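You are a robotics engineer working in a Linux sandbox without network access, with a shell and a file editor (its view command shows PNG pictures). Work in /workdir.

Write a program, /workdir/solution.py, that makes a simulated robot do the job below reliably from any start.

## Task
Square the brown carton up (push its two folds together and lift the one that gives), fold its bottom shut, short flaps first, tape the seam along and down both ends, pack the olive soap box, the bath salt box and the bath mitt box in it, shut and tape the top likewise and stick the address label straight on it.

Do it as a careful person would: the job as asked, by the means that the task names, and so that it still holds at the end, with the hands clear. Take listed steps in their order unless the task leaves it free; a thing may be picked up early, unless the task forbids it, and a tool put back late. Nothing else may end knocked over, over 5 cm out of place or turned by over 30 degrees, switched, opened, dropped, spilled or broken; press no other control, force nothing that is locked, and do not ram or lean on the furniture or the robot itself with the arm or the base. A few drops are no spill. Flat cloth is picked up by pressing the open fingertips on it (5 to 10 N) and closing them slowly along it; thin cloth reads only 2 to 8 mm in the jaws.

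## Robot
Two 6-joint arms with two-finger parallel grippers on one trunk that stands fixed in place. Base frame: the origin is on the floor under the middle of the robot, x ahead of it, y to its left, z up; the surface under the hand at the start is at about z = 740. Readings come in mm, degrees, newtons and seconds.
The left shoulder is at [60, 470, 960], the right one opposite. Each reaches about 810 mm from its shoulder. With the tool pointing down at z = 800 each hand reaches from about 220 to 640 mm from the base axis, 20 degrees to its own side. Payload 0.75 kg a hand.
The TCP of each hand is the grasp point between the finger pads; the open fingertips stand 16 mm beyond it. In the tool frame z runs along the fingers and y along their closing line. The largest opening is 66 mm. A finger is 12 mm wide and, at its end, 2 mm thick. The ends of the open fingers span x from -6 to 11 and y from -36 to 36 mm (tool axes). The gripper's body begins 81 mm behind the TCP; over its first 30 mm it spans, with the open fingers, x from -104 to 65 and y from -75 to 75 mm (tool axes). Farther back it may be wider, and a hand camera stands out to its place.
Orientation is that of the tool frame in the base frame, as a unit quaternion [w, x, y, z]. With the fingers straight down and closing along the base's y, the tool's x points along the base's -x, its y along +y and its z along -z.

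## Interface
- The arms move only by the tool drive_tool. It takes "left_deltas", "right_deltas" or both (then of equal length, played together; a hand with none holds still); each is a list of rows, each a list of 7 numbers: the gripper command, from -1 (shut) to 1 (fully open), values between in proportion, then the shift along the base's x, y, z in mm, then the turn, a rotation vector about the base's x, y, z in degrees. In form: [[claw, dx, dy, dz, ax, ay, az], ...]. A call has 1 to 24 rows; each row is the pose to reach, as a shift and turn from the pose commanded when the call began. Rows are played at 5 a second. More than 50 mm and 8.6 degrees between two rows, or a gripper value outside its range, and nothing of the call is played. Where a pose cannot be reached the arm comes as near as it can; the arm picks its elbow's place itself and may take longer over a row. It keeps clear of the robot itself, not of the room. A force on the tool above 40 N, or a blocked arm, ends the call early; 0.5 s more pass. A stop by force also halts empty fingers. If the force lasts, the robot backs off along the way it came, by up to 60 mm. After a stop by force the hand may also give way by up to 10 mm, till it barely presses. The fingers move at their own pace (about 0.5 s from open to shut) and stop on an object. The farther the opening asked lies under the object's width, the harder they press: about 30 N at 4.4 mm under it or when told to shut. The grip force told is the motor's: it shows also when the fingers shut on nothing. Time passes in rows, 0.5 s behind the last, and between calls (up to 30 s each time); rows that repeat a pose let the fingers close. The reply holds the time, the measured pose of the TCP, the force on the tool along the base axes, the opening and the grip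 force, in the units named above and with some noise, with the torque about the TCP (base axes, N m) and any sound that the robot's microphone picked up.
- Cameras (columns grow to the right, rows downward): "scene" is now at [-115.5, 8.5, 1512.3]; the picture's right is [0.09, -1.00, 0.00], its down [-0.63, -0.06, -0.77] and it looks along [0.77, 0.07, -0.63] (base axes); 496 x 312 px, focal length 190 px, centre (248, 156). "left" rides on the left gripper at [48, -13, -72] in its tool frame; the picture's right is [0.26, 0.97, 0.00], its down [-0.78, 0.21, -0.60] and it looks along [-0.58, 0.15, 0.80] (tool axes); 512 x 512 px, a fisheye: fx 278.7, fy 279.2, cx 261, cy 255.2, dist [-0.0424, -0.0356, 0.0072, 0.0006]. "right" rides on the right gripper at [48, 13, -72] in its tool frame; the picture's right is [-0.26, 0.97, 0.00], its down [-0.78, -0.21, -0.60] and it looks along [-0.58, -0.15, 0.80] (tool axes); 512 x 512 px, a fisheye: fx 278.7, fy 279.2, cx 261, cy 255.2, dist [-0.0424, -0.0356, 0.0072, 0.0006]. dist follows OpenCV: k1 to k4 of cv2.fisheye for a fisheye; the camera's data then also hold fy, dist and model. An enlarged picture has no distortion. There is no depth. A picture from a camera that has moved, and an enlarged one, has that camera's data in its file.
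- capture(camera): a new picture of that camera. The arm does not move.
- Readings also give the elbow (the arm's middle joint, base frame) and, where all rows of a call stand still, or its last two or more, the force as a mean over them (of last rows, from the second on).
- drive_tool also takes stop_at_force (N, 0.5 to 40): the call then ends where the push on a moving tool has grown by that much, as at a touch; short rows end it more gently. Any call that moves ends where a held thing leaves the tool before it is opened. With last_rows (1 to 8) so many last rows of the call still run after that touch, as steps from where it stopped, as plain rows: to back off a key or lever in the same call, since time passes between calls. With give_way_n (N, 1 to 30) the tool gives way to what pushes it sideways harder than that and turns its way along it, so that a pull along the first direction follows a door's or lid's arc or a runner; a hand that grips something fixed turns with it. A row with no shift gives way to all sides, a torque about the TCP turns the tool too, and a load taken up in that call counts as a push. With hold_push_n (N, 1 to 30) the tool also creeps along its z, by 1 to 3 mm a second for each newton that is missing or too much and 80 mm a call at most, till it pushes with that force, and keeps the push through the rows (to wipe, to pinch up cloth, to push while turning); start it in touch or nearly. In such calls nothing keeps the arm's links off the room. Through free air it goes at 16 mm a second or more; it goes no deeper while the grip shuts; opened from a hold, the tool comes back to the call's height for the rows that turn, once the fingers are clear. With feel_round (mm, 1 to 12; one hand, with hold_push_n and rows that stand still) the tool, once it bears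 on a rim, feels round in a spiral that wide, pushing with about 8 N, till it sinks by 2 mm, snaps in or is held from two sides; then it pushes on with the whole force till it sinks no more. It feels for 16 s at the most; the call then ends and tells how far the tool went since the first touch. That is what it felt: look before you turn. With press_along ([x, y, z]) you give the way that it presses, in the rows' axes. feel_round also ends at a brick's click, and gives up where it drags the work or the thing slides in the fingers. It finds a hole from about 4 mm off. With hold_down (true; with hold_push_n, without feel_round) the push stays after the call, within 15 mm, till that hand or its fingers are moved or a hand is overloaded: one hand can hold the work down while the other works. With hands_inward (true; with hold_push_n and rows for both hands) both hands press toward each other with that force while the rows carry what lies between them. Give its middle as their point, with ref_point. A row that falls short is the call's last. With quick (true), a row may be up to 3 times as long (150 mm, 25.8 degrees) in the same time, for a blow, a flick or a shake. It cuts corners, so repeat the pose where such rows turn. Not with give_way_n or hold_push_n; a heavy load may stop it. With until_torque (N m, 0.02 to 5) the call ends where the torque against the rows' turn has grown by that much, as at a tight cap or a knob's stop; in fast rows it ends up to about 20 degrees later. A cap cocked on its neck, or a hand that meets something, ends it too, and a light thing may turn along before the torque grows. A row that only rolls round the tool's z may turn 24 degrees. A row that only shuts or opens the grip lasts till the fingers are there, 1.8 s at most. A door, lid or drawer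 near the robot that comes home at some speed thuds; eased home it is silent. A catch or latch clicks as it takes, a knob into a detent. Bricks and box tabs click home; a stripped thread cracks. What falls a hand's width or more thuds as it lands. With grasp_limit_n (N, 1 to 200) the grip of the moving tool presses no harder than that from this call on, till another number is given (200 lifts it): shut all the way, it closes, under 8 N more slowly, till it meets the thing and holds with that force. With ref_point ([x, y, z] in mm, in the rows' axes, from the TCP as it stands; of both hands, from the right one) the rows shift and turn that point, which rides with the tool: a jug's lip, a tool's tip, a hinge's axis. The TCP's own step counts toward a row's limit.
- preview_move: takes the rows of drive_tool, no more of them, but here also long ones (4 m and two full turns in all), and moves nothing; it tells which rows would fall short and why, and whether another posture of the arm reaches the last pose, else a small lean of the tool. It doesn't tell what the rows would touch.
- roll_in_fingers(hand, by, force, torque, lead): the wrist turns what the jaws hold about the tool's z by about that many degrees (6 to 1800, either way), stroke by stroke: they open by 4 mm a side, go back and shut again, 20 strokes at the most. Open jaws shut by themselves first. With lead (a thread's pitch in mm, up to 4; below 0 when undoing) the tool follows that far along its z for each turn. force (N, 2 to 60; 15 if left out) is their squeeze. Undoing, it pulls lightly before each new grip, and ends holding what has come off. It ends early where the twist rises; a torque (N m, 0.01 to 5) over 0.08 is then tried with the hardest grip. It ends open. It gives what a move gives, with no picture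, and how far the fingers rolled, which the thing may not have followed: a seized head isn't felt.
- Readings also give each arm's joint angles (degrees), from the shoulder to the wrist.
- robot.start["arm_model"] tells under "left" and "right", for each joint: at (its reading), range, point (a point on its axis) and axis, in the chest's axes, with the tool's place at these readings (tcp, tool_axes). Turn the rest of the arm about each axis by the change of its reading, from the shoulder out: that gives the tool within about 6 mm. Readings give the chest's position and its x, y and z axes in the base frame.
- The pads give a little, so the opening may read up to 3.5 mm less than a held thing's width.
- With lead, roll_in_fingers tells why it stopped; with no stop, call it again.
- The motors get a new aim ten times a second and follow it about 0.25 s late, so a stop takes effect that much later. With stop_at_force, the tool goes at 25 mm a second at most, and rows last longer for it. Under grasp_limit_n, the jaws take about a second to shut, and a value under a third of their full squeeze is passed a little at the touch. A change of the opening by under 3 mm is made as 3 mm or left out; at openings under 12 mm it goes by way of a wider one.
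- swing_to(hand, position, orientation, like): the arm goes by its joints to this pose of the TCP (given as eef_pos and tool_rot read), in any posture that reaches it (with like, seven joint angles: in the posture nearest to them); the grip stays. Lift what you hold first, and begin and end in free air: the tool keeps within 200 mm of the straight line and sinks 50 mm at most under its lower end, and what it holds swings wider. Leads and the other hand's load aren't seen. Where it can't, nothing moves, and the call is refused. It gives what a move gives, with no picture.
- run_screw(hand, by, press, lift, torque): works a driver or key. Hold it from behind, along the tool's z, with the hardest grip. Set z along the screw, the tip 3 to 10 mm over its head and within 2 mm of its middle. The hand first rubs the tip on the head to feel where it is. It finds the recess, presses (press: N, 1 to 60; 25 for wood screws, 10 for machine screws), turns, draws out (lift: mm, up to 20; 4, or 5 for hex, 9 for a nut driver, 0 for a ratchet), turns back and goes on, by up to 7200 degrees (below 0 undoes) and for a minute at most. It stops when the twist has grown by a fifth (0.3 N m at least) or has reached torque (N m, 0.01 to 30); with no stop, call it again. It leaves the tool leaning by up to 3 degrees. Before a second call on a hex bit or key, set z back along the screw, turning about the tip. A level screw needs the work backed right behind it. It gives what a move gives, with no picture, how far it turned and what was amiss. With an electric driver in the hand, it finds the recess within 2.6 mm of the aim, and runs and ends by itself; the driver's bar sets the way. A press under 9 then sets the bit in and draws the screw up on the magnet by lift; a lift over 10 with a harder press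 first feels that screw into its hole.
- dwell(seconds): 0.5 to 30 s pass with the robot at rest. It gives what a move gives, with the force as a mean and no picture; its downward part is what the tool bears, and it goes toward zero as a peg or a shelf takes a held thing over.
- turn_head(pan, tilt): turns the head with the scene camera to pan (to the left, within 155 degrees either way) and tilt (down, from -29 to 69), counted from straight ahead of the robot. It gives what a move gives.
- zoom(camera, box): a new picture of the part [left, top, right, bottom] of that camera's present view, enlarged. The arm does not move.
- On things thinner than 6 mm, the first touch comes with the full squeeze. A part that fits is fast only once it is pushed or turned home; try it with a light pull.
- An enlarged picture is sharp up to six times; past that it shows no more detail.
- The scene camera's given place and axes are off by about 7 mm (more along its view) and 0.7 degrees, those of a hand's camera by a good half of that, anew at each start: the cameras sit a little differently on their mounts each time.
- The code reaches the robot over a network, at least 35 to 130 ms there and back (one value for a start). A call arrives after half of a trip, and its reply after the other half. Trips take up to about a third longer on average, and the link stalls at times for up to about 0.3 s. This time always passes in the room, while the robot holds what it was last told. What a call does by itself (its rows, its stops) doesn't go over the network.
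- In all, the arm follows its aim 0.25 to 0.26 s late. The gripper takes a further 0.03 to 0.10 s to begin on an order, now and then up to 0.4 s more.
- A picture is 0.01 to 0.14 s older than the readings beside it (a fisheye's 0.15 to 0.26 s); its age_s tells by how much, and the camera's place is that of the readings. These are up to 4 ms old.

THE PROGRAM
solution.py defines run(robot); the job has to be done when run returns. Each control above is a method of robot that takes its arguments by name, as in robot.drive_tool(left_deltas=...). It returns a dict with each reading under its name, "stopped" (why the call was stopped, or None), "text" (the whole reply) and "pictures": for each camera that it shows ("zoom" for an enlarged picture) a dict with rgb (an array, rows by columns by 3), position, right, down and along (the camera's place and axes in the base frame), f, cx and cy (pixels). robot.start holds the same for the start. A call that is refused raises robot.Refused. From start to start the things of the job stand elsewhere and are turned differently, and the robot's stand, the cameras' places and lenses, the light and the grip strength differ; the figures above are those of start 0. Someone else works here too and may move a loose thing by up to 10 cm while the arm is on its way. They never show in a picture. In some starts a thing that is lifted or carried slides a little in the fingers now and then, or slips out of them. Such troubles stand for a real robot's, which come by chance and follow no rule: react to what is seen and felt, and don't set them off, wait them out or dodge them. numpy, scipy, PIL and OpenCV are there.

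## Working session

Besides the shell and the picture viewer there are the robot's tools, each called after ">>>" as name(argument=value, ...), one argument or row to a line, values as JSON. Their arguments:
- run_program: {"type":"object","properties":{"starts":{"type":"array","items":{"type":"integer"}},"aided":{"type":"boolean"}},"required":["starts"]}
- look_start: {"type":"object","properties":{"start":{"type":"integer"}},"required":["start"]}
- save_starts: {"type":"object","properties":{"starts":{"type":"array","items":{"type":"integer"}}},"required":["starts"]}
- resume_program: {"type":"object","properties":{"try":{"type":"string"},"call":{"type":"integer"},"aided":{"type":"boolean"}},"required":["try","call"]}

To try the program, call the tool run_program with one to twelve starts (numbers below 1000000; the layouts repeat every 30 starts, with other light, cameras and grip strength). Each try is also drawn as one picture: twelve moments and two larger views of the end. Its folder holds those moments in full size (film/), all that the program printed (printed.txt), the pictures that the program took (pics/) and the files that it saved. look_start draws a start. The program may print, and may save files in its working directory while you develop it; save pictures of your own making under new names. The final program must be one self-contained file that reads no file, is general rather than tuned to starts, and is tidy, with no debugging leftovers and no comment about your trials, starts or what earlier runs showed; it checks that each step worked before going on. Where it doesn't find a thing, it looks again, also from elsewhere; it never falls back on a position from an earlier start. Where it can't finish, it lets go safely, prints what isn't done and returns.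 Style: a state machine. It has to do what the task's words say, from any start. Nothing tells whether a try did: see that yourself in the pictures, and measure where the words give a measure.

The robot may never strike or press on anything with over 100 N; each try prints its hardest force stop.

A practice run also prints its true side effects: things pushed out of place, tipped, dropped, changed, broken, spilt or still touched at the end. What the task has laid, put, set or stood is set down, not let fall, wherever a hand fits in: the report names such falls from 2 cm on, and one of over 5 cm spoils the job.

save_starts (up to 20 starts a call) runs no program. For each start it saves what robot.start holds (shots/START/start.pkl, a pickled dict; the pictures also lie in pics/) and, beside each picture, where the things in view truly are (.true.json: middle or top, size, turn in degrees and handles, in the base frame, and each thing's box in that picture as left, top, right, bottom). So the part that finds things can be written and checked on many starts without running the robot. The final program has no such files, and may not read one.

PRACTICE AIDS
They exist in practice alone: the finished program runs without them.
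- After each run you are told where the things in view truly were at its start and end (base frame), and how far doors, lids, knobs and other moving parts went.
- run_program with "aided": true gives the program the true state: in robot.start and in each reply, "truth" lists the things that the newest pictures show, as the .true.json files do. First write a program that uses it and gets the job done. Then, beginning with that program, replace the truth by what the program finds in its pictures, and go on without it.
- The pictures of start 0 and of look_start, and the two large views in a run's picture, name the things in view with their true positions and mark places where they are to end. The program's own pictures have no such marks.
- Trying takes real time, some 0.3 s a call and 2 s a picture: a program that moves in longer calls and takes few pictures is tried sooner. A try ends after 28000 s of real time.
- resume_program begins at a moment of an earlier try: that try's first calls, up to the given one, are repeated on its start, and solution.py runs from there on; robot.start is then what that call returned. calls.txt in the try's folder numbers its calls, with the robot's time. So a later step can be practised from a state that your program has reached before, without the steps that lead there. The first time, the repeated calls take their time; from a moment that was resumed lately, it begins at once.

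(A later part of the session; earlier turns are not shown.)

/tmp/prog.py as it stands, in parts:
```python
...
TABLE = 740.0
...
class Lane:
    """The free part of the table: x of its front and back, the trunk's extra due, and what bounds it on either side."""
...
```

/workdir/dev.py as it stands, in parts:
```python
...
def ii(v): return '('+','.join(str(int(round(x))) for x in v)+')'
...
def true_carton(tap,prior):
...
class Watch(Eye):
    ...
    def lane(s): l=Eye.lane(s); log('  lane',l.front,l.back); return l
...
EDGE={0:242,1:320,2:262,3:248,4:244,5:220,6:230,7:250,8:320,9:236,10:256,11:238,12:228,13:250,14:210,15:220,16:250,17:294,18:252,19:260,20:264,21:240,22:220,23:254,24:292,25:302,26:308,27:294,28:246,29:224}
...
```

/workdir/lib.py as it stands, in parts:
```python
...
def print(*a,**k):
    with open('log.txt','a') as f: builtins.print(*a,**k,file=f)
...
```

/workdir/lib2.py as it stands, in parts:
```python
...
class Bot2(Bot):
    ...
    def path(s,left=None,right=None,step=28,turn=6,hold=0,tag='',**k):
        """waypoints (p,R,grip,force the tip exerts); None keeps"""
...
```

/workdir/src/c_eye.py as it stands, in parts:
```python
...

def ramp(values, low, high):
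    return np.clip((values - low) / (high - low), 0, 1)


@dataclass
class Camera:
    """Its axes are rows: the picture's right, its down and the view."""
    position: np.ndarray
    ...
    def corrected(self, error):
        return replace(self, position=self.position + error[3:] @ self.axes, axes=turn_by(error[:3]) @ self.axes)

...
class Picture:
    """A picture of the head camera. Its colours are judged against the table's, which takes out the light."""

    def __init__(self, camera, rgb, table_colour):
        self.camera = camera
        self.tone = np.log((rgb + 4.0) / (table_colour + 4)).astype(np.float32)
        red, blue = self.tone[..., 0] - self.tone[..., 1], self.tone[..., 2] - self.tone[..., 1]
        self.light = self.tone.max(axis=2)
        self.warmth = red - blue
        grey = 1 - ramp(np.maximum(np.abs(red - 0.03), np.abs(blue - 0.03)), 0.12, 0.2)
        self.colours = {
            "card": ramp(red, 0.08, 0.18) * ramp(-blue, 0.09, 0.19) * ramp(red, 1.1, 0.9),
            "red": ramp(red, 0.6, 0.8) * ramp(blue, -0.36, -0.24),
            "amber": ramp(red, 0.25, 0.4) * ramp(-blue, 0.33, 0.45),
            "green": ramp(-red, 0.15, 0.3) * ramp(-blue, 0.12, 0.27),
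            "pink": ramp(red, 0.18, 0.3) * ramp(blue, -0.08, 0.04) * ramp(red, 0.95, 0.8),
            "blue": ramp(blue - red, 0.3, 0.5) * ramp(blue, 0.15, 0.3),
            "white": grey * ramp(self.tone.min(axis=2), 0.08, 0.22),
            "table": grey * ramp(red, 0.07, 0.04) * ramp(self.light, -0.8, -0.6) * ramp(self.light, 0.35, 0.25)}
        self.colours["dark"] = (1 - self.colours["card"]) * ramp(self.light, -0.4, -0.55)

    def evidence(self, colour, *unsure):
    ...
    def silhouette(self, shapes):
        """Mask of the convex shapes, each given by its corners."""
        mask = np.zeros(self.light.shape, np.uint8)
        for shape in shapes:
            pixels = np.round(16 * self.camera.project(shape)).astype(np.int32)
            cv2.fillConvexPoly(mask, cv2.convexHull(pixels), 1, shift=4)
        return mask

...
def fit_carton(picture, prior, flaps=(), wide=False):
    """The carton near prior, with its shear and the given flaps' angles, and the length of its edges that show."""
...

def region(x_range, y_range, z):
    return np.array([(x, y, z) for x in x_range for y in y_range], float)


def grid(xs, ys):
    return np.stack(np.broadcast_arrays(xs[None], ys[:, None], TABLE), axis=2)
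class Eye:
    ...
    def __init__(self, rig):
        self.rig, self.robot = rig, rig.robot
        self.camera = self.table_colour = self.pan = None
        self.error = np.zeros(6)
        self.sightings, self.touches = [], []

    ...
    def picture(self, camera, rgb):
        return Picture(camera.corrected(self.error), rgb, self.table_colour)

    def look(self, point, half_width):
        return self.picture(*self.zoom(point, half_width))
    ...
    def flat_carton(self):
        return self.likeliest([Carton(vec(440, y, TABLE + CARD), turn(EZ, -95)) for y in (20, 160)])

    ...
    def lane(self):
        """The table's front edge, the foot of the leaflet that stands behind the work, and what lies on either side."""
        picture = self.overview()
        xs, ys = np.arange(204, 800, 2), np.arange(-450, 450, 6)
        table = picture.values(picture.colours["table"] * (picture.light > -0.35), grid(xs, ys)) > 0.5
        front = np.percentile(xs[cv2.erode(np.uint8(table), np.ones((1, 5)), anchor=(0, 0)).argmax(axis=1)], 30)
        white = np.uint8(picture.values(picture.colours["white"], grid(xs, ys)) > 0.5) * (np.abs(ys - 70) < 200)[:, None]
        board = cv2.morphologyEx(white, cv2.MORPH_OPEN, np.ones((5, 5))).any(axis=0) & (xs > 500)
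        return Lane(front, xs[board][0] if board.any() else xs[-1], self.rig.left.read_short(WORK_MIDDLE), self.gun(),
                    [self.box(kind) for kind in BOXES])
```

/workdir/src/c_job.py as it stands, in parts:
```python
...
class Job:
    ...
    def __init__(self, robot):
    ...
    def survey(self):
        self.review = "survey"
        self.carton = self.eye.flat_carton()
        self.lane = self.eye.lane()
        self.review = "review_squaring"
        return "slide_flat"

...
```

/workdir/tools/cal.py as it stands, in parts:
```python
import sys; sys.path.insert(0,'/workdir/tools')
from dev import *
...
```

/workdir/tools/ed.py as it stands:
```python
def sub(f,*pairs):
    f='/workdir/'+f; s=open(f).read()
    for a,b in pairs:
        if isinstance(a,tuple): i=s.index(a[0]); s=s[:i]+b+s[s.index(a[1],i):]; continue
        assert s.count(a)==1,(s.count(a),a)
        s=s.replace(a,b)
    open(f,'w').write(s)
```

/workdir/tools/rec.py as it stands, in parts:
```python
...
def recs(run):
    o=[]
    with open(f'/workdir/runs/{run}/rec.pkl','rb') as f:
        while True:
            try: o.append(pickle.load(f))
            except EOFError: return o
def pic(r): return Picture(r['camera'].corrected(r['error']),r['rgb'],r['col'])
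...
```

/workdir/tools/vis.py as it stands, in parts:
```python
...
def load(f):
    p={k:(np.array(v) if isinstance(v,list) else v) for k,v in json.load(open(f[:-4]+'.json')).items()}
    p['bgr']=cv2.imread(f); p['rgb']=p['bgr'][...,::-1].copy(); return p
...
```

```bash
cd /workdir && cat src/b_model.py; cat dev.py; cat tools/rec.py; cat tools/dryall.sh; nproc
```

```text
# ---------------------------------------------------------------- the things

LENGTH, WIDTH, HEIGHT, FLAP, CARD = 200.0, 140.0, 96.0, 70.0, 3.5
FRONT, RIGHT_WALL, BACK, LEFT_WALL = range(4)
BOTTOM, TOP = -1, 1
BACK_BOTTOM = (BACK, BOTTOM)
WORK_HEADING = 150.0


@dataclass
class Carton:
    """Origin: middle of the front wall's inner face. Axes: along it, bottom to top, and inward."""
    origin: np.ndarray
    axes: np.ndarray
    shear: float = 2.0
    flaps: dict = field(default_factory=lambda: {(w, e): 0.0 for w in range(4) for e in (BOTTOM, TOP)})

    def point(self, u, v, w):
        return self.origin + self.axes @ vec(u, v, w)

    @property
    def middle(self):
        return self.point(WIDTH / 2 * cos(self.shear), 0, WIDTH / 2 * sin(self.shear))

    @property
    def lying(self):
        return abs(self.axes[2, 2]) > 0.5

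    def wall_frame(self, wall):
        """Middle of a wall's inner face, the vector along it and its outward normal."""
        long, short = self.axes @ vec(LENGTH, 0, 0), self.axes @ vec(cos(self.shear), 0, sin(self.shear)) * WIDTH
        along, across = ((long, -short), (short, long), (-long, short), (-short, -long))[wall]
        return self.middle + across / 2, along, np.cross(self.axes[:, 1], unit(along))

    def flap_frame(self, flap):
        """Middle of a flap's hinge, the vector along it, the way to its free edge and its outward normal."""
        middle, along, normal = self.wall_frame(flap[0])
        axial, angle = flap[1] * self.axes[:, 1], self.flaps[flap]
        facing = normal * cos(angle) + axial * sin(angle)
        hinge = middle + axial * (HEIGHT / 2 - flap[0] % 2 * CARD) + CARD / 2 * (normal - facing)
        return hinge, along, axial * cos(angle) - normal * sin(angle), facing

    def panels(self):
        """Corners of the inner faces of all walls and flaps, and their outward normals."""
        short = WIDTH * vec(cos(self.shear), 0, sin(self.shear))
        starts = np.array([-LENGTH / 2 * EX, LENGTH / 2 * EX, LENGTH / 2 * EX + short, short - LENGTH / 2 * EX])
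        ends = starts[[1, 2, 3, 0]]
        outward = (ends - starts)[:, ::-1] * (1, 0, -1) / vec(LENGTH, WIDTH, LENGTH, WIDTH)[:, None]
        half = (HEIGHT / 2 - vec(0, CARD, 0, CARD))[:, None] * EY
        faces, normals = [[starts - half, ends - half, ends + half, starts + half]], [outward]
        for end in (BOTTOM, TOP):
            angles = np.radians([[self.flaps[wall, end]] for wall in range(4)])
            normals.append(outward * np.cos(angles) + end * EY * np.sin(angles))
            out = FLAP * (end * EY * np.cos(angles) - outward * np.sin(angles))
            hinge = end * half + CARD / 2 * (outward - normals[-1])
            faces.append([starts + hinge, ends + hinge, ends + hinge + out, starts + hinge + out])
        return self.origin + np.hstack(faces).swapaxes(0, 1) @ self.axes.T, np.vstack(normals) @ self.axes.T

    def with_flaps(self, angles):
        return replace(self, flaps={**self.flaps, **angles})

    def moved(self, spot, angle):
        """The same carton, slid to spot and turned by angle."""
        spin = turn(EZ, angle)
        return replace(self, origin=np.append(spot[:2], self.middle[2]) + spin @ (self.origin - self.middle), axes=spin @ self.axes)

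    def is_near(self, other, distance, angle):
        return norm(self.middle - other.middle) < distance and norm(turn_between(self.axes, other.axes)) < angle

    def standing(self, spot, direction, bottom_up):
        u, v = -heading(direction), -EZ if bottom_up else EZ
        moved = replace(self, origin=np.zeros(3), axes=np.column_stack([u, v, np.cross(u, v)]))
        height = HEIGHT / 2 + (FLAP + 1 if bottom_up else CARD / 2)
        return replace(moved, origin=vec(spot[0], spot[1], TABLE + height) - moved.middle)


@dataclass(frozen=True)
class BoxKind:
    """Its length, thickness and height; its place along the carton; the hand's tilts that fit in there."""
    name: str
    colour: str
    size: tuple
    slot: float
    tilts: tuple


BOARD = (180, 220, 8)
BOX_FACES = np.array([(1, 3, 7, 5), (0, 1, 3, 2), (4, 5, 7, 6), (0, 1, 5, 4), (2, 3, 7, 6)])
BOXES = (BoxKind("olive soap box", "green", (85, 36, 56), -2, ((3, 0), (6, 3), (8, 6))),
         BoxKind("bath salt box", "pink", (70, 42, 66), 48, ((3, 10), (5, 15), (8, 20))),
         BoxKind("bath mitt box", "blue", (100, 30, 62), -50, ((3, -10), (3, -5), (3, 0), (8, 0))))


@dataclass
class Box:
    kind: BoxKind
    top: np.ndarray
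    yaw: float

    @property
    def corners(self):
        signs = np.array([(i, j, k) for i in (-0.5, 0.5) for j in (-0.5, 0.5) for k in (-1, 0)])
        return self.top + signs * self.kind.size @ turn(EZ, self.yaw).T


LABEL_LENGTH, LABEL_WIDTH, LABEL_PINCH, FEEDER_Z = 90.0, 60.0, 13.0, TABLE + 75


@dataclass
class Label:
    """Along points from the end that is pinched to the other one."""
    middle: np.ndarray
    along: np.ndarray

    @property
    def corners(self):
        across = np.cross(EZ, self.along)
        return np.array([self.middle + (i * LABEL_LENGTH * self.along + j * LABEL_WIDTH * across) / 2
                         for i, j in ((-1, -1), (1, -1), (1, 1), (-1, 1))])

    def pinched(self, grasp):
        pitch, aside, roll = grasp
        rot = tool(bearing(self.along), 90 - pitch, roll)
        return tip_at(self.middle - (LABEL_LENGTH / 2 - LABEL_PINCH) * self.along, turn(rot[:, 1] * np.sign(rot[2, 1]), aside) @ rot)


GUN_WEIGHT, ROLLER_RADIUS, GUN_TILT, GUN_LYING_Z = 5.0, 12.5, 30.0, TABLE + 29
ROLLER, GUN_MASS_CENTRE, GUN_GRASP = vec(137, -51, 0), vec(15, -5, 0), vec(-54, -18, -21)
GUN_NOSE, ROLL, ROLL_RADIUS = vec(144, -58, -29), vec(35, 8, 0), 52.5


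def cylinder(middle, radius, half_length):
    return np.array([middle + radius * heading(a) + end * half_length * EZ for a in range(0, 360, 18) for end in (-1, 1)])


HANDLE_SHAPE = np.array([(x + math.copysign(dx, x + 94), -18 + y * dy, z * dz) for x in (-152, -28) for y in (-1, 1) for z in (-1, 1)
                         for dx, dy, dz in ((3, 8, 12), (0, 11, 12), (0, 8, 15))])
HUB_SHAPE, ROLL_SHAPE = cylinder(ROLL + 25 * EZ, 37, 0.5), cylinder(ROLL, ROLL_RADIUS, 24)


@dataclass
class Gun:
    """Axes: from handle to nose, from roller to blade, and upward as it lies. Once held, also the tool's pose in these."""
    origin: np.ndarray
    axes: np.ndarray
    hand_pos: np.ndarray = None
    hand_rot: np.ndarray = None

    def aim(self, roller, axes, force=(0, 0, 0), borne=1.0):
        """Aim that carries the gun with its roller at a point, where it exerts force."""
        lever = axes @ (ROLLER - self.hand_pos)
        load = wrench(borne * GUN_WEIGHT * EZ, axes @ (GUN_MASS_CENTRE - self.hand_pos)) + wrench(np.asarray(force, float), lever)
        return Aim(roller - lever, axes @ self.hand_rot, SHUT, load)

    def hanging(self, roller, run, lean, force=(0, 0, 0)):
        """The same with the nose down and the handle leaning ahead along run."""
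        nose, up = -sin(lean) * run - cos(lean) * EZ, np.cross(EZ, run)
        return self.aim(roller, np.column_stack([nose, np.cross(up, nose), up]), force)

    def pose(self, pos, rot):
        """Origin and axes of the gun that a hand in this pose holds."""
        axes = rot @ self.hand_rot.T
        return pos - axes @ self.hand_pos, axes

    def pivoted(self, angle):
        """The same gun, turned in the jaws about their closing line."""
        back = turn(EY, -angle)
        return replace(self, hand_rot=back @ self.hand_rot)

    def tipped(self, angle, height=0.0):
        """Aim with the gun tipped up on its nose, where it lies: so its weight does not twist it in the jaws."""
        axes = turn(EZ, -0.65 * angle) @ turn(self.axes @ heading(55), angle) @ self.axes
        nose = self.origin + self.axes @ GUN_NOSE + height * EZ
        return self.aim(nose + axes @ (ROLLER - GUN_NOSE), axes, (0, 0, 0 if height else -2))


def outline(middle, yaw, size):
    """Points round a level rectangle."""
    steps = np.linspace(-0.5, 0.5, 15)
    edges = np.array([point for end in (-0.5, 0.5) for step in steps for point in ((end, step), (step, end))])
    return middle + (edges * size[:2]) @ turn(EZ, yaw)[:, :2].T


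@dataclass
class Lane:
    """The free part of the table: x of its front and back, the trunk's extra due, and what bounds it on either side."""
    front: float
    back: float
    margin: float
    gun: Gun
    boxes: list

    @property
    def gun_side(self):
        return (self.gun.origin + self.gun.axes @ ROLL)[1] + ROLL_RADIUS

    @property
    def box_side(self):
        return min(box.corners[:, 1].min() for box in self.boxes)

    @property
    def board(self):
        """Points round the board that the boxes stand on."""
        return outline(np.mean([box.top for box in self.boxes], axis=0), self.boxes[0].yaw, BOARD)

    @property
    def nearest(self):
        """Least x of a lying carton's middle that leaves room for a hand in front of it."""
        return max(self.front + 142, 450 + self.margin)

    def room(self, aims):
        """How near to the boxes and the tape gun a hand's body comes at these aims."""
        points = np.vstack([aim.pos + HAND_CORNERS @ aim.rot.T for aim in aims])
        gaps = [np.abs((points - box.top) @ turn(EZ, box.yaw)) - vec(*box.kind.size[:2], 0) / 2 for box in self.boxes]
        for gap, box in zip(gaps, self.boxes):
            gap[:, 2] = points[:, 2] - box.top[2]
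        local = (points - self.gun.origin) @ self.gun.axes
        gaps += [np.abs(local - (-94, -18, 0)) - (59, 11, 15),
                 np.column_stack([np.hypot(*(local - ROLL)[:, :2].T) - ROLL_RADIUS, local[:, 2] - 29])]
        return min(gap.max(axis=1).min() for gap in gaps)

    def flat_place(self, carton):
        """Where the flat carton lies free, with room for a finger beside its right fold; None if it does so now."""
        gun = self.gun
        roll = gun.origin + (ROLL + ROLL_RADIUS * np.array([heading(a) for a in range(0, 360, 10)])) @ gun.axes.T
        handle = outline(gun.origin + gun.axes @ vec(-94, -18, 0), bearing(gun.axes[:, 0]), (118, 22))
        things = np.vstack([self.board, roll, handle])

        def cost(place):
            x, y, yaw = place
            local = (things - (x, y, 0)) @ turn(EZ, yaw)
            beyond = np.abs(local[:, :2] - (WIDTH / 2, 0)) - ((LENGTH + WIDTH) / 2, HEIGHT / 2 + FLAP)
            finger = np.hypot(local[:, 0] - LENGTH / 2 - WIDTH - 18, local[:, 1] + 34).min()
            far = x + HEIGHT / 2 + FLAP + max(-100 * cos(yaw), 240 * cos(yaw))
            lacking = vec(14 - beyond.max(axis=1).min(), 42 - finger, far + 8 - self.back, self.nearest - x - 60 * cos(yaw))
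            return np.sum(np.maximum(lacking, 0) ** 2 * (1, 1, 6, 1)) + ((x - self.nearest) / 4) ** 2 + ((yaw + 90) / 1.5) ** 2 + ((y - 40) / 25) ** 2

        x, y, yaw = min(itertools.product(range(410, 496, 6), range(-60, 280, 6), (-98, -94, -90, -86, -82)), key=cost)
        if cost((*carton.origin[:2], bearing(carton.axes[:, 0]))) > cost((x, y, yaw)) + 45:
            return Carton(vec(x, y, TABLE + CARD), turn(EZ, yaw))

    def squaring_place(self):
        low, high = self.gun_side + 205, self.box_side - 215
        x = min(self.nearest, self.back - 124)
        return vec(x, np.clip(0, low, high) if low < high else (low + high) / 2, TABLE + CARD)

    def standing_place(self, wish, leftmost):
        """A spot for the standing carton and the heading of its seam."""
        x = max(360, self.front + 86)
        y = max(min(wish - (x - 360) / 2, leftmost), self.gun.origin[1] + 192)
        return vec(x, y, TABLE), WORK_HEADING + 0.06 * max(y, 0)

    def taping_place(self):
        return self.standing_place(-5, self.box_side - 220)

    def turning_places(self):
        spot, _ = self.taping_place()
        changes = sorted(itertools.product((0, 15, 30, -15), (0, -12, 12, -24, 24, -36), (0, 9, -9, 18)), key=norm)
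        return [(vec(max(spot[0], 385) + dx, spot[1] + dy, TABLE), 162.0 + angle) for dx, dy, angle in changes]

    def packing_place(self):
        return self.standing_place(25, self.board[:, 1].min() - 122)
"""dev harness: builds the program from src/, logs, saves the job at each state, resumes"""
import sys,os,glob,pickle,types,builtins,traceback,re,json
import numpy as np
np.set_printoptions(precision=1,suppress=True,linewidth=200)
def source(): return ''.join(open(f).read() for f in sorted(glob.glob('/workdir/src/[a-z]_*.py')))
if not os.path.exists('/tmp/prog.py') or open('/tmp/prog.py').read()!=source(): open('/tmp/prog.py','w').write(source())
M=types.ModuleType('prog'); sys.modules['prog']=M
exec(compile(source(),'/tmp/prog.py','exec'),M.__dict__)
from prog import *
def log(*a,**k):
    with open('log.txt','a') as f: builtins.print(*a,file=f,**k)
M.print=lambda *a:log(*(('!!',) if len(a)==1 and not a[0].startswith(' ') else ()),*a)
def ii(v): return '('+','.join(str(int(round(x))) for x in v)+')'
class Tap:
    live=None
    def __init__(s,robot): Tap.live=robot; s.n=0; s.truth={}; s.loud=False; s.rig=None; s.note(robot.start)
    @property
    def start(s): return Tap.live.start
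    @property
    def Refused(s): return Tap.live.Refused
    def note(s,r):
        for t in r.get('truth') or []: s.truth[t['name']]=dict(t,call=s.n)
    def __getattr__(s,name):
        if name.startswith('__'): raise AttributeError(name)
        def f(**k):
            r=getattr(Tap.live,name)(**k); s.n+=1; s.note(r); s.last={k:v for k,v in r.items() if k.endswith("force")}
            x=' | '.join(l[:200] for l in r['text'].split('\n') if l and not l.startswith(('stops so far','time_s','left_','right_','chest','head pan','left joints allow','right joints allow')))
            if name in('drive_tool','swing_to','dwell') and (s.loud or x):
                o=f'[{s.n}] {name[:5]}'
                for a in s.rig.arms:
                    if a.side+'_deltas' in k or k.get('hand')==a.side:
                        p=np.array(r[a.side+'_eef_pos']); o+=f" {a.side[0].upper()} p{ii(p)} e{np.round(p-a.aim.pos,1)} F{ii(r[a.side+'_force'])} w{r[a.side+'_width']:.1f}"
                log(o,x)
            return r
        return f
NAMES={FRONT:'front',RIGHT_WALL:'right',BACK:'back',LEFT_WALL:'left'}
def true_carton(tap,prior):
    T={k[13:]:t for k,t in tap.truth.items() if k.startswith('brown carton') and t['call']==tap.n}
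    c=replace(prior,flaps=dict(prior.flaps))
    for w in ('left wall','right wall'):
        if w in T: c.shear=T[w]['now']
    if 'back wall' in T: c.shear=180-T['back wall']['now']
    obs=[]
    for w,n in NAMES.items():
        k=n+' wall' if w else ''
        if k in T: obs.append((w,None,np.array(T[k]['centre'],float)))
        for e,m in ((BOTTOM,'bottom'),(TOP,'top')):
            t=T.get(f'{n} {m} flap')
            if t: c.flaps[w,e]=t['now']; obs.append((w,e,np.array(t['centre'],float)))
    def mk(x): return replace(c,origin=prior.origin+x[:3],axes=turn_by(x[3:])@prior.axes)
    def res(x):
        d=mk(x); o=[x*1e-3]
        for w,e,p in obs:
            if e is None: m,a,n=d.wall_frame(w); o.append(m+n*CARD/2-p)
            else: h,a,out,n=d.flap_frame((w,e)); o.append(h+out*FLAP/2+n*CARD/2-p)
        return np.concatenate(o)
    r=least_squares(res,np.zeros(6),loss='soft_l1',f_scale=1.5); d=mk(r.x); d.err=np.abs(r.fun).max(); d.seen=len(obs); return d
def show(c): return f"mid{ii(c.middle)} u{bearing(c.axes[:,0]):.0f} uz={np.degrees(np.arcsin(c.axes[2,0])):.0f} vz={np.degrees(np.arcsin(np.clip(c.axes[2,1],-1,1))):.0f} th={c.shear:.0f} B{ii([c.flaps[w,BOTTOM] for w in range(4)])} T{ii([c.flaps[w,TOP] for w in range(4)])}"
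REC=[]
def keep(**k):
    with open('rec.pkl','ab') as f: pickle.dump(k,f)
def cur(tap,name):
    t=tap.truth.get(name); return t if t and t['call']==tap.n else None
class Watch(Eye):
    """the real eye, compared with the truth where there is one"""
    def zoom(s,point,half):
        c,rgb=Eye.zoom(s,point,half); s.lastpic=dict(call=s.robot.n,camera=c,rgb=rgb,error=s.error,col=s.table_colour,truth=[t for t in s.robot.truth.values() if t['call']==s.robot.n]); return c,rgb
    def keep(s,kind,**k): keep(kind=kind,**s.lastpic,**k)
    def __getstate__(s): return {k:v for k,v in s.__dict__.items() if k!='lastpic'}
    def calibrate(s):
        r=Eye.calibrate(s); log('  calib',r,s.error,*[a.offset for a in s.rig.arms],[round(a.true_state(rd,a.offset)[0][2]+16*a.true_state(rd,a.offset)[1][2,2]-z,1) for a,rd,z in s.touches]); return r
    def versus(s,c,tag):
        t=true_carton(s.robot,c); f=cur(s.robot,'brown carton'); o=''
        if t.seen>2: o=f" ERR{ii(c.middle-t.middle)} yaw{wrap(bearing(c.axes[:,0])-bearing(t.axes[:,0])):.0f} th{c.shear-t.shear:.0f} {({k:round(c.flaps[k]-t.flaps[k]) for k in c.flaps if abs(c.flaps[k]-t.flaps[k])>6}) or ''}"
        elif f: o=f" err{ii(c.point(0,0,-CARD/2)-f['centre'])} yaw{wrap(bearing(c.axes[:,0])-f['yaw'],180):.0f} tilt{f['tilt']}"
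        log(f'  {tag}[{s.robot.n}]',show(c),o); return t
    def likeliest(s,guesses,*flaps):
        try: c=Eye.likeliest(s,guesses,*flaps)
        except Trouble: s.keep('carton',prior=guesses[0],flaps=flaps,found=None); raise
        s.versus(c,'wide'); s.keep('wide',found=c,guesses=guesses); return c
    def carton(s,prior,*flaps):
        try: c=Eye.carton(s,prior,*flaps)
        except Trouble: s.keep('carton',prior=prior,flaps=flaps,found=None); raise
        s.versus(c,'look'); s.keep('carton',prior=prior,flaps=flaps,found=c); return c
    def glimpse(s,prior,*flaps):
        c=Eye.glimpse(s,prior,*flaps); s.versus(c,'glim' if c is not prior else 'BLIND'); s.keep('glimpse',prior=prior,flaps=flaps,found=c); return c
    def is_taped(s,*a): r=Eye.is_taped(s,*a); s.keep('tape',args=a,found=r); return r
    def off(s,name,pos,yaw,found):
        t=cur(s.robot,name); s.keep(name,found=found)
        log(f'  {name[-8:]}[{s.robot.n}]',ii(pos[:2]),round(yaw),t and f"err{ii((pos-t['centre'])[:2])} {wrap(yaw-t['yaw'],180):.0f}"); return found
    def gun(s): g=Eye.gun(s); return s.off('red tape gun',g.origin,bearing(g.axes[:,0]),g)
    def box(s,k): b=Eye.box(s,k); return s.off(k.name,b.top,b.yaw,b)
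    def label(s): l=Eye.label(s); return s.off('address label',l.middle,bearing(l.along)-90,l)
    def stuck_label(s,p): l=Eye.stuck_label(s,p); return s.off('address label',l.middle,bearing(l.along)-90,l)
    def lane(s): l=Eye.lane(s); log('  lane',l.front,l.back); return l
def note(job,tag):
    e=job.eye; e.zoom(job.carton.middle,300); t=true_carton(e.robot,job.carton); e.keep('note',tag=tag,state=job.state,prior=job.carton,true=t)
    if t.seen>2: log(f'  {tag}[{e.robot.n}]',show(t))
def note_gun(job):
    g,a,e=job.gun,job.right,job.eye; G=a.rot@g.hand_rot.T; o=a.pos-G@g.hand_pos
    e.zoom(o+G@vec(60,-20,0),250); t=cur(e.robot,'red tape gun'); e.keep('held gun',state=job.state,origin=o,axes=G,gun=replace(g),pos=a.pos,rot=a.rot,carton=job.carton)
    top,run,across=job.seam; d=o+G@ROLLER-top+103.5*run
    log(f"  roller[{e.robot.n}] u,w,z",ii([d@run,d@across,d[2]]),f'lean {np.degrees(np.arcsin(-G[:,0]@run)):.0f} rips {job.rig.rips}',t and f"true-believed in gun axes{ii(G.T@(vec(*t['centre'])-o))} tilt {t.get('tilt')} w{a.width:.1f}")
def note_box(job,box):
    e=job.eye; e.zoom(job.carton.middle+40*EZ,200); t=cur(e.robot,box.name); top,run,across=job.seam; e.keep('packed',box=box,carton=job.carton)
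    if t: d=vec(*t['centre'])-job.carton.middle; log(f'  box[{e.robot.n}] slot,w',ii([-d@run,d@across]),t['foot_top_z'],'yaw',round(wrap(t['yaw']-bearing(across),180)),'tilt',t['tilt'])
def note_label(job):
    a,e=job.right,job.eye; e.zoom(a.tip+30*a.rot[:,2] if a.pos[1]>-600 or a.pos[2]<1000 else job.carton.middle+50*EZ,180); t=cur(e.robot,'address label'); e.keep('held label',state=job.state,pos=a.pos,rot=a.rot,carton=job.carton)
    p=job.label_place()
    if t: log(f'  label[{e.robot.n}]',ii(t['centre']),'yaw',t['yaw'],'tilt',t['tilt'],t['foot_top_z'],'tip',ii(a.tip),'w',a.width,'place',ii(p.middle),round(bearing(p.along)-90))
M.note,M.note_gun,M.note_box,M.note_label=note,note_gun,note_box,note_label
EDGE={0:242,1:320,2:262,3:248,4:244,5:220,6:230,7:250,8:320,9:236,10:256,11:238,12:228,13:250,14:210,15:220,16:250,17:294,18:252,19:260,20:264,21:240,22:220,23:254,24:292,25:302,26:308,27:294,28:246,29:224}
def things(n): return {t['name']:t for t in json.load(open(f'/workdir/shots/{n}/all.json'))}
def layout(gun): return min(range(30),key=lambda n:norm(vec(*things(n)['red tape gun']['centre'])-gun))
def go(robot,resume=None,until=None,loud=(),first=None,eye=Watch,most=3):
    """resume=(run prefix,call); stops before state until"""
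    if resume:
        Tap.live=robot; job=pickle.load(open(f'/workdir/runs/{resume[0]}/state{resume[1]}.pkl','rb')); tap=job.rig.robot
        if first: job.state=first
    else:
        saves={}; tap=Tap(robot); job=Job(tap); job.eye=eye(job.rig); tap.rig=job.rig
    while True:
        pickle.dump(job,open(f'state{tap.n}.pkl','wb')); log(f'== {job.state} @{tap.n}')
        if job.state is None or job.state==until or (job.state=='recover' and sum(n for k,n in job.tries.items() if k[0]=='recover')>=most): break
        tap.loud=job.state in loud or loud=='all'
        try: job.step()
        except Exception as e:
            log('!!',repr(e),[f'{f.name}:{f.lineno}' for f in traceback.extract_tb(e.__traceback__)][2:]); break
    return job
def why(arm,aims,near=None,beside=None):
    lo,hi=M.JOINT_LOW,M.JOINT_HIGH; M.JOINT_LOW,M.JOINT_HIGH=lo-999,hi+999; last=arm.aim
    for a in aims:
        last=a.after(last); q=arm.solve(last.pos,last.rot,near); near=q if q is not None else near
        log('  ',arm.side[0],ii(last.pos),None if q is None else ii(q),f'gap {trunk_gap(last):.0f}',q is not None and f'{trunk_gap(arm.as_read(q)):.0f}',q is not None and beside and [(round(hand_gap(last,o)),round(hand_gap(arm.as_read(q),beside[0].as_read(beside[0].solve(o.pos,o.rot))))) for o in beside[1]])
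    M.JOINT_LOW,M.JOINT_HIGH=lo,hi
M.why=why
"""rec.py: load records of a run"""
import sys,pickle,glob; sys.path.insert(0,'/workdir')
from dev import *
import builtins; print=builtins.print
def recs(run):
    o=[]
    with open(f'/workdir/runs/{run}/rec.pkl','rb') as f:
        while True:
            try: o.append(pickle.load(f))
            except EOFError: return o
def pic(r): return Picture(r['camera'].corrected(r['error']),r['rgb'],r['col'])
def sheet(ims,cols,out='/workdir/v/a.png',scale=1):
    ims=[cv2.resize(np.ascontiguousarray(i),None,fx=scale,fy=scale,interpolation=cv2.INTER_AREA if scale<1 else cv2.INTER_CUBIC) for i in ims]
    h,w=max(i.shape[0] for i in ims),max(i.shape[1] for i in ims); ims=[np.pad(i,((0,h-i.shape[0]),(0,w-i.shape[1]),(0,0))) for i in ims]
    while len(ims)%cols: ims.append(ims[0]*0)
    cv2.imwrite(out,np.vstack([np.hstack(ims[i:i+cols]) for i in range(0,len(ims),cols)])[...,::-1])
def tag(im,t): im=np.ascontiguousarray(im).copy(); cv2.putText(im,str(t),(4,16),0,0.55,(255,255,0),2); return im
def draw(im,cam,faces,col=(0,255,0)):
    for f in faces: cv2.polylines(im,[np.round(16*cam.project(f)).astype(np.int32)],True,col,1,cv2.LINE_AA,4)
    return im
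_C={}
def at(run,call):
    if run not in _C: _C[run]=recs(run)
    return min(_C[run][::-1],key=lambda r:abs(r['call']-call))
def shots(run,*pairs,cols=3,scale=0.9,crop=(slice(None),slice(None))): sheet([tag(at(f'{run}_start{s}',c)['rgb'][crop],f'{s}@{c}') for s,c in pairs],cols,scale=scale)
#!/bin/bash
cd /workdir; OMP_NUM_THREADS=1 python3 tools/dry2.py $(seq 0 14) > /tmp/d1 & OMP_NUM_THREADS=1 python3 tools/dry2.py $(seq 15 29) > /tmp/d2; wait; cat /tmp/d1 /tmp/d2 | sed 's/== None @[0-9]*//' | cut -c1-400
2
```

```bash
cd /workdir && cat tools/dry2.py; cat tools/ed.py; cat tools/seg.sh; cat tools/brief.sh
```

```text
"""kinematic dry run of the src/ program over starts: dry2.py start.. (U=state to stop at, V=1 to print the log)"""
import sys,os,pickle,glob,json; sys.path.insert(0,'/workdir')
import tempfile; os.chdir(tempfile.mkdtemp())
from dev import *
import dev
class Fake:
    class Refused(Exception): pass
    def __init__(s,st): s.start=st; s.rig=None
    def __getattr__(s,n):
        def f(**k):
            for key in ('left_deltas','right_deltas'):
                p=np.zeros(7)
                for r in k.get(key,[]):
                    if norm(np.array(r[1:4])-p[1:4])>50 or norm(turn_between(turn_by(p[4:]),turn_by(r[4:])))>8.6: log('!! ROW TOO LONG',key,np.round(np.array(r)-p,1))
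                    p=np.array(r)
            r=dict(s.start,text='rip',stopped=None,truth=[]); r['pictures']=dict(s.start['pictures'],zoom=s.start['pictures']['scene']); return r
        return f
orig=Arm.read; cur=[]
def read(a,reply):
    if a.aim is None: return orig(a,reply)
    a.pos,a.rot,a.joints=a.aim.pos,a.aim.rot,a.planned; a.width=(a.aim.grip+1)*33 if a.aim.grip>-1 else (20 if a.side=='right' and a.pos[1]<-150 and a.pos[2]<800 else 3.0)
    if cur and 'box' in cur[0].state and a.aim.grip==-1: a.width=(cur[0].boxes_left or BOXES)[0].size[1]-1
    a.reading=(*a.as_sent(a.planned),a.planned-a.offset)
    a.worst=min(getattr(a,'worst',99),np.minimum(a.planned-JOINT_LOW,JOINT_HIGH-a.planned).min())
Arm.read=read
def td(j,arm,point,rot,table=0): j.rig.go(arm,tip_at(point,rot)); return point[2]
Job.touch_down=td
class DryEye(Eye):
    def carton(s,prior,*f): return replace(prior,shear=90) if prior.shear>80 else prior
    def face(s,p): pass
    def glimpse(s,prior,*f): return prior
    def is_taped(s,*a): return True
    def holds_label(s,*a): return True
    def stuck_label(s,p): return p
    def gun_pivot(s,*a): return 0
    def is_raised(s,c,f): return c.flaps[f]<-20
    def sight_hand(s,a): pass
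    def calibrate(s):
        if not s.error.any():
            s.error+=1; r=np.random.default_rng(st_no+1000*int(os.environ.get('SEED',0)))
            for a in s.rig.arms: a.offset=r.normal(size=6)*OFFSET_SPREAD*float(os.environ.get('OFF',0))
        return [20,20]
    def flat_carton(s):
        T=s.robot.truth; yaw=T['brown carton inside']['yaw']; c=vec(*T['brown carton back wall']['centre'])-140*heading(yaw); return Carton(vec(*c[:2],TABLE+CARD),turn(EZ,yaw))
    def gun(s): t=s.robot.truth['red tape gun']; return Gun(vec(*t['centre']),turn(EZ,t['yaw']))
    def box(s,kind): t=s.robot.truth[kind.name]; return Box(kind,vec(*t['centre'][:2],t['foot_top_z'][1]),t['yaw'])
    def label(s): t=s.robot.truth['address label']; return Label(vec(*t['centre']),heading(t['yaw']+90))
    def lane(s): return Lane(EDGE[st_no],{5:545,11:595}.get(st_no,EDGE[st_no]+425),s.rig.left.read_short(WORK_MIDDLE),s.gun(),[s.box(k) for k in BOXES])
Tap.last=None
M.note=M.note_box=M.note_label=M.note_gun=lambda *a:None
def grid(x,y,z): return np.array([(a,b,c) for a in x for b in y for c in z],float)
L=np.linspace
def hand_points(arm,aim):
    h=(aim.grip+1)*16.5 if aim.grip>-1 else 0; sg=arm.sign
    P=[grid((-6-t*20,6+t*24),(-h-2-t*32,-h,h,h+2+t*32),(-97*t,)) for t in L(0,1,7)]
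    P+=[grid(L(-28,28,3),L(-66,66,7),(-97,-135)),grid(L(-104,-55,3),(-22,0,22),(-97,-145)),grid((38,65),(0,26*sg),(-80,-105)),grid((-35,0,35),(-35,0,35),(-160,-190,-216))]
    return aim.pos+(np.vstack(P)+(0,0,TIP))@aim.rot.T
GUNP=np.vstack([[ROLL+52.5*heading(a)+z*EZ for a in range(0,360,20) for z in(-26,26)],grid(L(-153,-35,5),(-29,-7),(-15,15)),grid((125,150),(-63,-25),(-29,26))])
def boxdist(P,c,size,yaw):
    q=np.abs((P-c)@turn(EZ,yaw))-np.asarray(size)/2; return np.min(np.linalg.norm(np.maximum(q,0),axis=1)+np.minimum(q.max(1),0))
def obstacles(j):
    T=j.rig.robot.truth; o={}
    for k in BOXES:
        if k in j.boxes_left: t=T[k.name]; o[k.name[-8:-4]]=lambda P,t=t:boxdist(P,vec(*t['centre']),t['size'],t['yaw'])
    g=T['red tape gun']; G=turn(EZ,g['yaw']); gc=vec(*g['centre'])
    def gun(P):
        Q=(P-gc)@G; r=np.maximum(np.hypot(*(Q-ROLL)[:,:2].T)-52.5,np.abs(Q[:,2])-29).min()
        return min(r,boxdist(Q,vec(-94,-18,0),(118,22,30),0),boxdist(Q,vec(120,-35,0),(60,56,58),0))
    o['gun']=gun; l=T['address label']; o['feed']=lambda P:boxdist(P,vec(*l['centre'][:2],777)+38*heading(l['yaw']+90),(120,118,75),l['yaw'])
    f=[t for k,t in T.items() if t.get('size',[0])[0]==420]; f=f[0] if f else dict(centre=(j.lane.back+96 if j.lane else 800,0,0),yaw=-90,size=(900,))
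    def leaf(P):
        Q=(P-vec(*f['centre'][:2],740))@turn(EZ,f['yaw']+90); return np.maximum.reduce([(-96+Q[:,2]*0.364-Q[:,0])*0.94,np.abs(Q[:,1])-f['size'][0]/2,Q[:,2]-265]).min()
    o['leaf']=leaf; return o
def check(tag,P,skip=()):
    for k,f in obstacles(cur[0]).items():
        if k not in skip:
            key=tag+'>'+k; d=f(P); low[key]=min(low.get(key,999),d)
            if d<6 and os.environ.get('V'): log('   near',key,round(d),'tip',ii(P[:4].mean(0)),'pt',ii(min(P,key=lambda p:f(p[None]))))
def carton_points(c):
    P=[]
    for w in range(4):
        m,a,n=c.wall_frame(w); P+=[m+a*i+c.axes[:,1]*k+n*CARD for i in L(-.5,.5,9) for k in L(-48,48,4)]
        for e in (BOTTOM,TOP):
            h,a,o,n=c.flap_frame((w,e)); P+=[h+a*i+o*k+n*CARD for i in L(-.5,.5,9) for k in (35,70)]
    return np.array(P)
adv=Arm.advance; low={}
def advance(a,aim,q=None):
    r=adv(a,aim,q); k=a.side[0]; low[k]=min(low.get(k,999),a.planned[2]); low['gap']=min(low.get('gap',999),trunk_gap(aim))
    if cur:
        j=cur[0]; held=k=='r' and j.gun is not None and ('tape' in j.state or 'gun' in j.state)
        P=hand_points(a,aim); check(k,P,['gun']*held+['feed']*(j.state=='take_label')+([(j.boxes_left or BOXES)[0].name[-8:-4]] if 'box' in j.state else []))
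        low[k+'>table']=min(low.get(k+'>table',999),P[28+28:,2].min()-740)
        o=j.left if k=='r' else j.right; low['hands']=min(low.get('hands',999),np.linalg.norm(P[:,None]-hand_points(o,o.aim),axis=2).min())
        if held and j.gun.hand_pos is not None and aim.grip==-1:
            G=aim.rot@j.gun.hand_rot.T; Q=aim.pos+(GUNP-j.gun.hand_pos)@G.T; check('G',Q,['gun'])
            if 'gun' in j.state: low['G>carton']=min(low.get('G>carton',999),np.linalg.norm(Q[:,None]-j.cp,axis=2).min())
        if 'gun' in j.state and k=='r': low['r>carton']=min(low.get('r>carton',999),np.linalg.norm(P[:,None]-j.cp,axis=2).min())
    return r
Arm.advance=advance
swg=Rig.swing
def swing(rig,arm,aim,flex_sign=1):
    q0=arm.planned; swg(rig,arm,aim,flex_sign); q1=arm.planned; j=cur[0]
    if j.carton is None: return
    C=carton_points(j.carton); ds=[]
    for t in L(0,1,25):
        p,r,ax,pts=arm.chain(q0+t*(q1-q0)); P=hand_points(arm,Aim(p,r,arm.aim.grip))
        F=np.array([pts[2]+k*(pts[3]-pts[2]) for k in L(0,1,10)])
        ds.append(min(np.linalg.norm(P[:,None]-C,axis=2).min(),np.linalg.norm(F[:,None]-C,axis=2).min()-40))
        if 0<t<1: check('S'+arm.side[0],P)
    k='S'+arm.side[0]+('p' if norm(arm.aim.pos-PARKED[arm.side])<30 else 'h')+'>C'
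    if min(ds)<min(30,ds[0]-2,ds[-1]-2): low[k+f'({min(ds):.0f}@{np.argmin(ds)})']=0
Rig.swing=swing
stp=Job.step
def step(j):
    cur[:]=[j]; low.clear(); name=j.state; j.cp=carton_points(j.carton) if j.carton else None; stp(j)
    if name not in('survey','calibrate'): check('C',carton_points(j.carton))
    if name=='square': check('C',carton_points(replace(j.carton,shear=135)))
    bad=[f'{k}{v:.0f}' for k,v in low.items() if v<(3 if k=='gap' else 7 if len(k)>1 else 55 if k=='r' and ('gun' in name or 'tape' in name) else 48)]
    if bad: log('!!',name,*bad)
Job.step=step
ch=M.choose
def choose(arm,routes,**k):
    routes=list(routes)
    try: return ch(arm,routes,**k)
    except Trouble:
        log('offset',arm.offset)
        for r in routes[:int(os.environ.get('NR',8))]:
            why(arm,r[:1]+r[1:][-int(os.environ.get("NL",2)):],beside=k.get('beside'))
        raise
M.choose=choose
for st_no in map(int,sys.argv[1:]):
    open('log.txt','w').close()
    st=pickle.load(open(f'/workdir/shots/{st_no}/start.pkl','rb')); st['truth']=json.load(open(f'/workdir/shots/{st_no}/all.json'))
    job=go(Fake(st),eye=DryEye,until=os.environ.get('U'),most=0)
    Z=open('log.txt').read().strip().split('\n')
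    if os.environ.get('V'): print('\n'.join(Z))
    else: print(st_no,[l for l in Z if l.startswith('==')][-1],*[l[2:200]+';' for l in Z if l.startswith(('!!',os.environ.get('P','!!')))][:12])
def sub(f,*pairs):
    f='/workdir/'+f; s=open(f).read()
    for a,b in pairs:
        if isinstance(a,tuple): i=s.index(a[0]); s=s[:i]+b+s[s.index(a[1],i):]; continue
        assert s.count(a)==1,(s.count(a),a)
        s=s.replace(a,b)
    open(f,'w').write(s)
#!/bin/bash
# seg.sh RUN_startS from to : log between two calls
awk -v a=$2 -v b=$3 '/^== /{n=substr($3,2)+0; f=(n>=a&&n<b)} f' /workdir/runs/$1/log.txt | sed -E 's/ uz=-?0 vz=-?90//; s/ T\((-?0,){3}-?0\)//; s/ B\(90,90,90,90\)//; s/([0-9]\.[0-9])[0-9]{3,}/\1/g; s/drive //' | awk '/^  glimpse/{printf "%s", "  e" $2; next} /^==/{printf "%s%s:", $2,$3; next} {print}' | cut -c1-${W:-150}
#!/bin/bash
# brief.sh RUN [tail] : compact logs of a multi-start run
cd /workdir; for d in runs/$1_start*; do echo; echo "--- $d"; cat $d/log.txt | grep -vE "${X:-^  (look|wide|soap box|salt box|mitt box|tape gun|lane|calib|shadow|pushed|carried|over|held|label|ss label|short|turn to)}" | cut -c1-${W:-150} | awk '/^==/{last=$2 $3; n++; printf "%s ", last; next} {print}' | sed -E 's/^([a-z_]+@[0-9]+ )+([a-z_]+@[0-9]+ )/\2/' | tail -${2:-40}; done; echo
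```

```bash
cd /workdir && cat > /tmp/e1.py <<'EOF'
import sys; sys.path.insert(0,'/workdir/tools')
from ed import sub
sub('src/c_eye.py',
('''    def __init__(self, camera, rgb, table_colour):
        self.camera = camera
''','''    def __init__(self, camera, rgb, table_colour, table_front=100.0):
        self.camera = camera
'''),
('''        self.colours["dark"] = (1 - self.colours["card"]) * ramp(self.light, -0.4, -0.55)
''','''        floor = self.silhouette([region((0, table_front), (-900, 900), TABLE)])
        self.colours["card"] *= 1 - floor
        self.colours["dark"] = np.maximum((1 - self.colours["card"]) * ramp(self.light, -0.4, -0.55), floor)
'''),
('''def ramp(values, low, high):
    return np.clip((values - low) / (high - low), 0, 1)
''','''def ramp(values, low, high):
    return np.clip((values - low) / (high - low), 0, 1)


def region(x_range, y_range, z):
    return np.array([(x, y, z) for x in x_range for y in y_range], float)
'''),
('''def region(x_range, y_range, z):
    return np.array([(x, y, z) for x in x_range for y in y_range], float)


def grid(''','''def grid('''),
('''        self.error = np.zeros(6)
        self.sightings''','''        self.error, self.front = np.zeros(6), 100.0
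        self.sightings'''),
('''rgb, self.table_colour)

    def look''','''rgb, self.table_colour, self.front)

    def look'''),
('''        front = np.percentile(''','''        self.front = np.percentile('''),
('''return Lane(front, xs''','''return Lane(self.front, xs'''),
)
sub('src/c_job.py',
('''        self.carton = self.eye.flat_carton()
        self.lane = self.eye.lane()
''','''        self.lane = self.eye.lane()
        self.carton = self.eye.flat_carton()
'''))
sub('dev.py',("col=s.table_colour,","col=s.table_colour,front=s.front,"))
sub('tools/rec.py',("def pic(r): return Picture(r['camera'].corrected(r['error']),r['rgb'],r['col'])","def pic(r): return Picture(r['camera'].corrected(r['error']),r['rgb'],r['col'],r.get('front',100))"),
("            try: o.append(pickle.load(f))\n","            try: o.append(pickle.load(f)); o[-1].setdefault('front',EDGE[int(run.split('start')[1])%30])\n"))
EOF
python3 /tmp/e1.py; grep -h "  lane" runs/080_*/log.txt; ls runs | tail -30
cat > /tmp/t1.py <<'EOF'
import sys; sys.path.insert(0,'/workdir/tools')
from rec import *
class T: pass
def truth(r,c):
    t=T(); t.n=r['call']; t.truth={x['name']:x for x in r['truth']}; return true_carton(t,c)
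for run,calls in (('080_start1',(391,404,409,598)),('080_start54',(240,))):
    for r in recs(run):
        if any(abs(r['call']-c)<=2 for c in calls) and r['kind'] in('carton','wide','glimpse'):
            pr=r.get('prior') or r['guesses'][0]
            p=pic(r); a,ea=fit_carton(p,pr); b,eb=fit_carton(p,pr,wide=True); t=truth(r,pr)
            print(run,r['call'],r['kind'],ii(pr.middle),'near',ii(a.middle-pr.middle),round(ea),'wide',ii(b.middle-pr.middle),round(eb),'true',t.seen>2 and ii(t.middle-pr.middle),'was',r['found'] and ii(r['found'].middle-pr.middle))
EOF
python3 /tmp/t1.py
```

```text
  lane 304.0 778
  lane 222.0 684
  lane 258.0 692
  lane 256.0 634
  lane 302.0 704
  lane 226.0 670
  lane 246.0 700
  lane 250.0 682
072_start12
072_start16
072_start3
072_start4
072_start9
073_start12
074_start9
075_start1
075_start12
075_start38
075_start54
075_start59
075_start9
076_start12
077_start1
077_start12
077_start38
077_start54
077_start59
077_start9
078_start9
079_start9
080_start1
080_start12
080_start2
080_start40
080_start54
080_start59
080_start7
080_start9
080_start1 391 wide (388,-19,790) near (4,0,0) 731 wide (4,0,0) 731 true (-4,-2,1) was (-62,4,0)
080_start1 391 carton (388,-19,790) near (4,0,0) 731 wide (4,0,0) 731 true (-4,-2,1) was (-62,4,0)
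080_start1 404 carton (327,-16,790) near (76,-8,0) 678 wide (64,-4,0) 807 true False was None
080_start1 409 wide (327,-16,790) near (62,-4,0) 820 wide (62,-4,0) 820 true False was (2,2,0)
080_start1 598 carton (392,6,790) near (15,27,0) 680 wide (15,27,0) 680 true False was None
080_start54 240 carton (379,49,859) near (-6,8,0) 717 wide (-6,8,0) 717 true (-9,12,0) was None
080_start54 240 carton (379,49,859) near (-6,8,0) 717 wide (-6,8,0) 717 true (-9,12,0) was None
```

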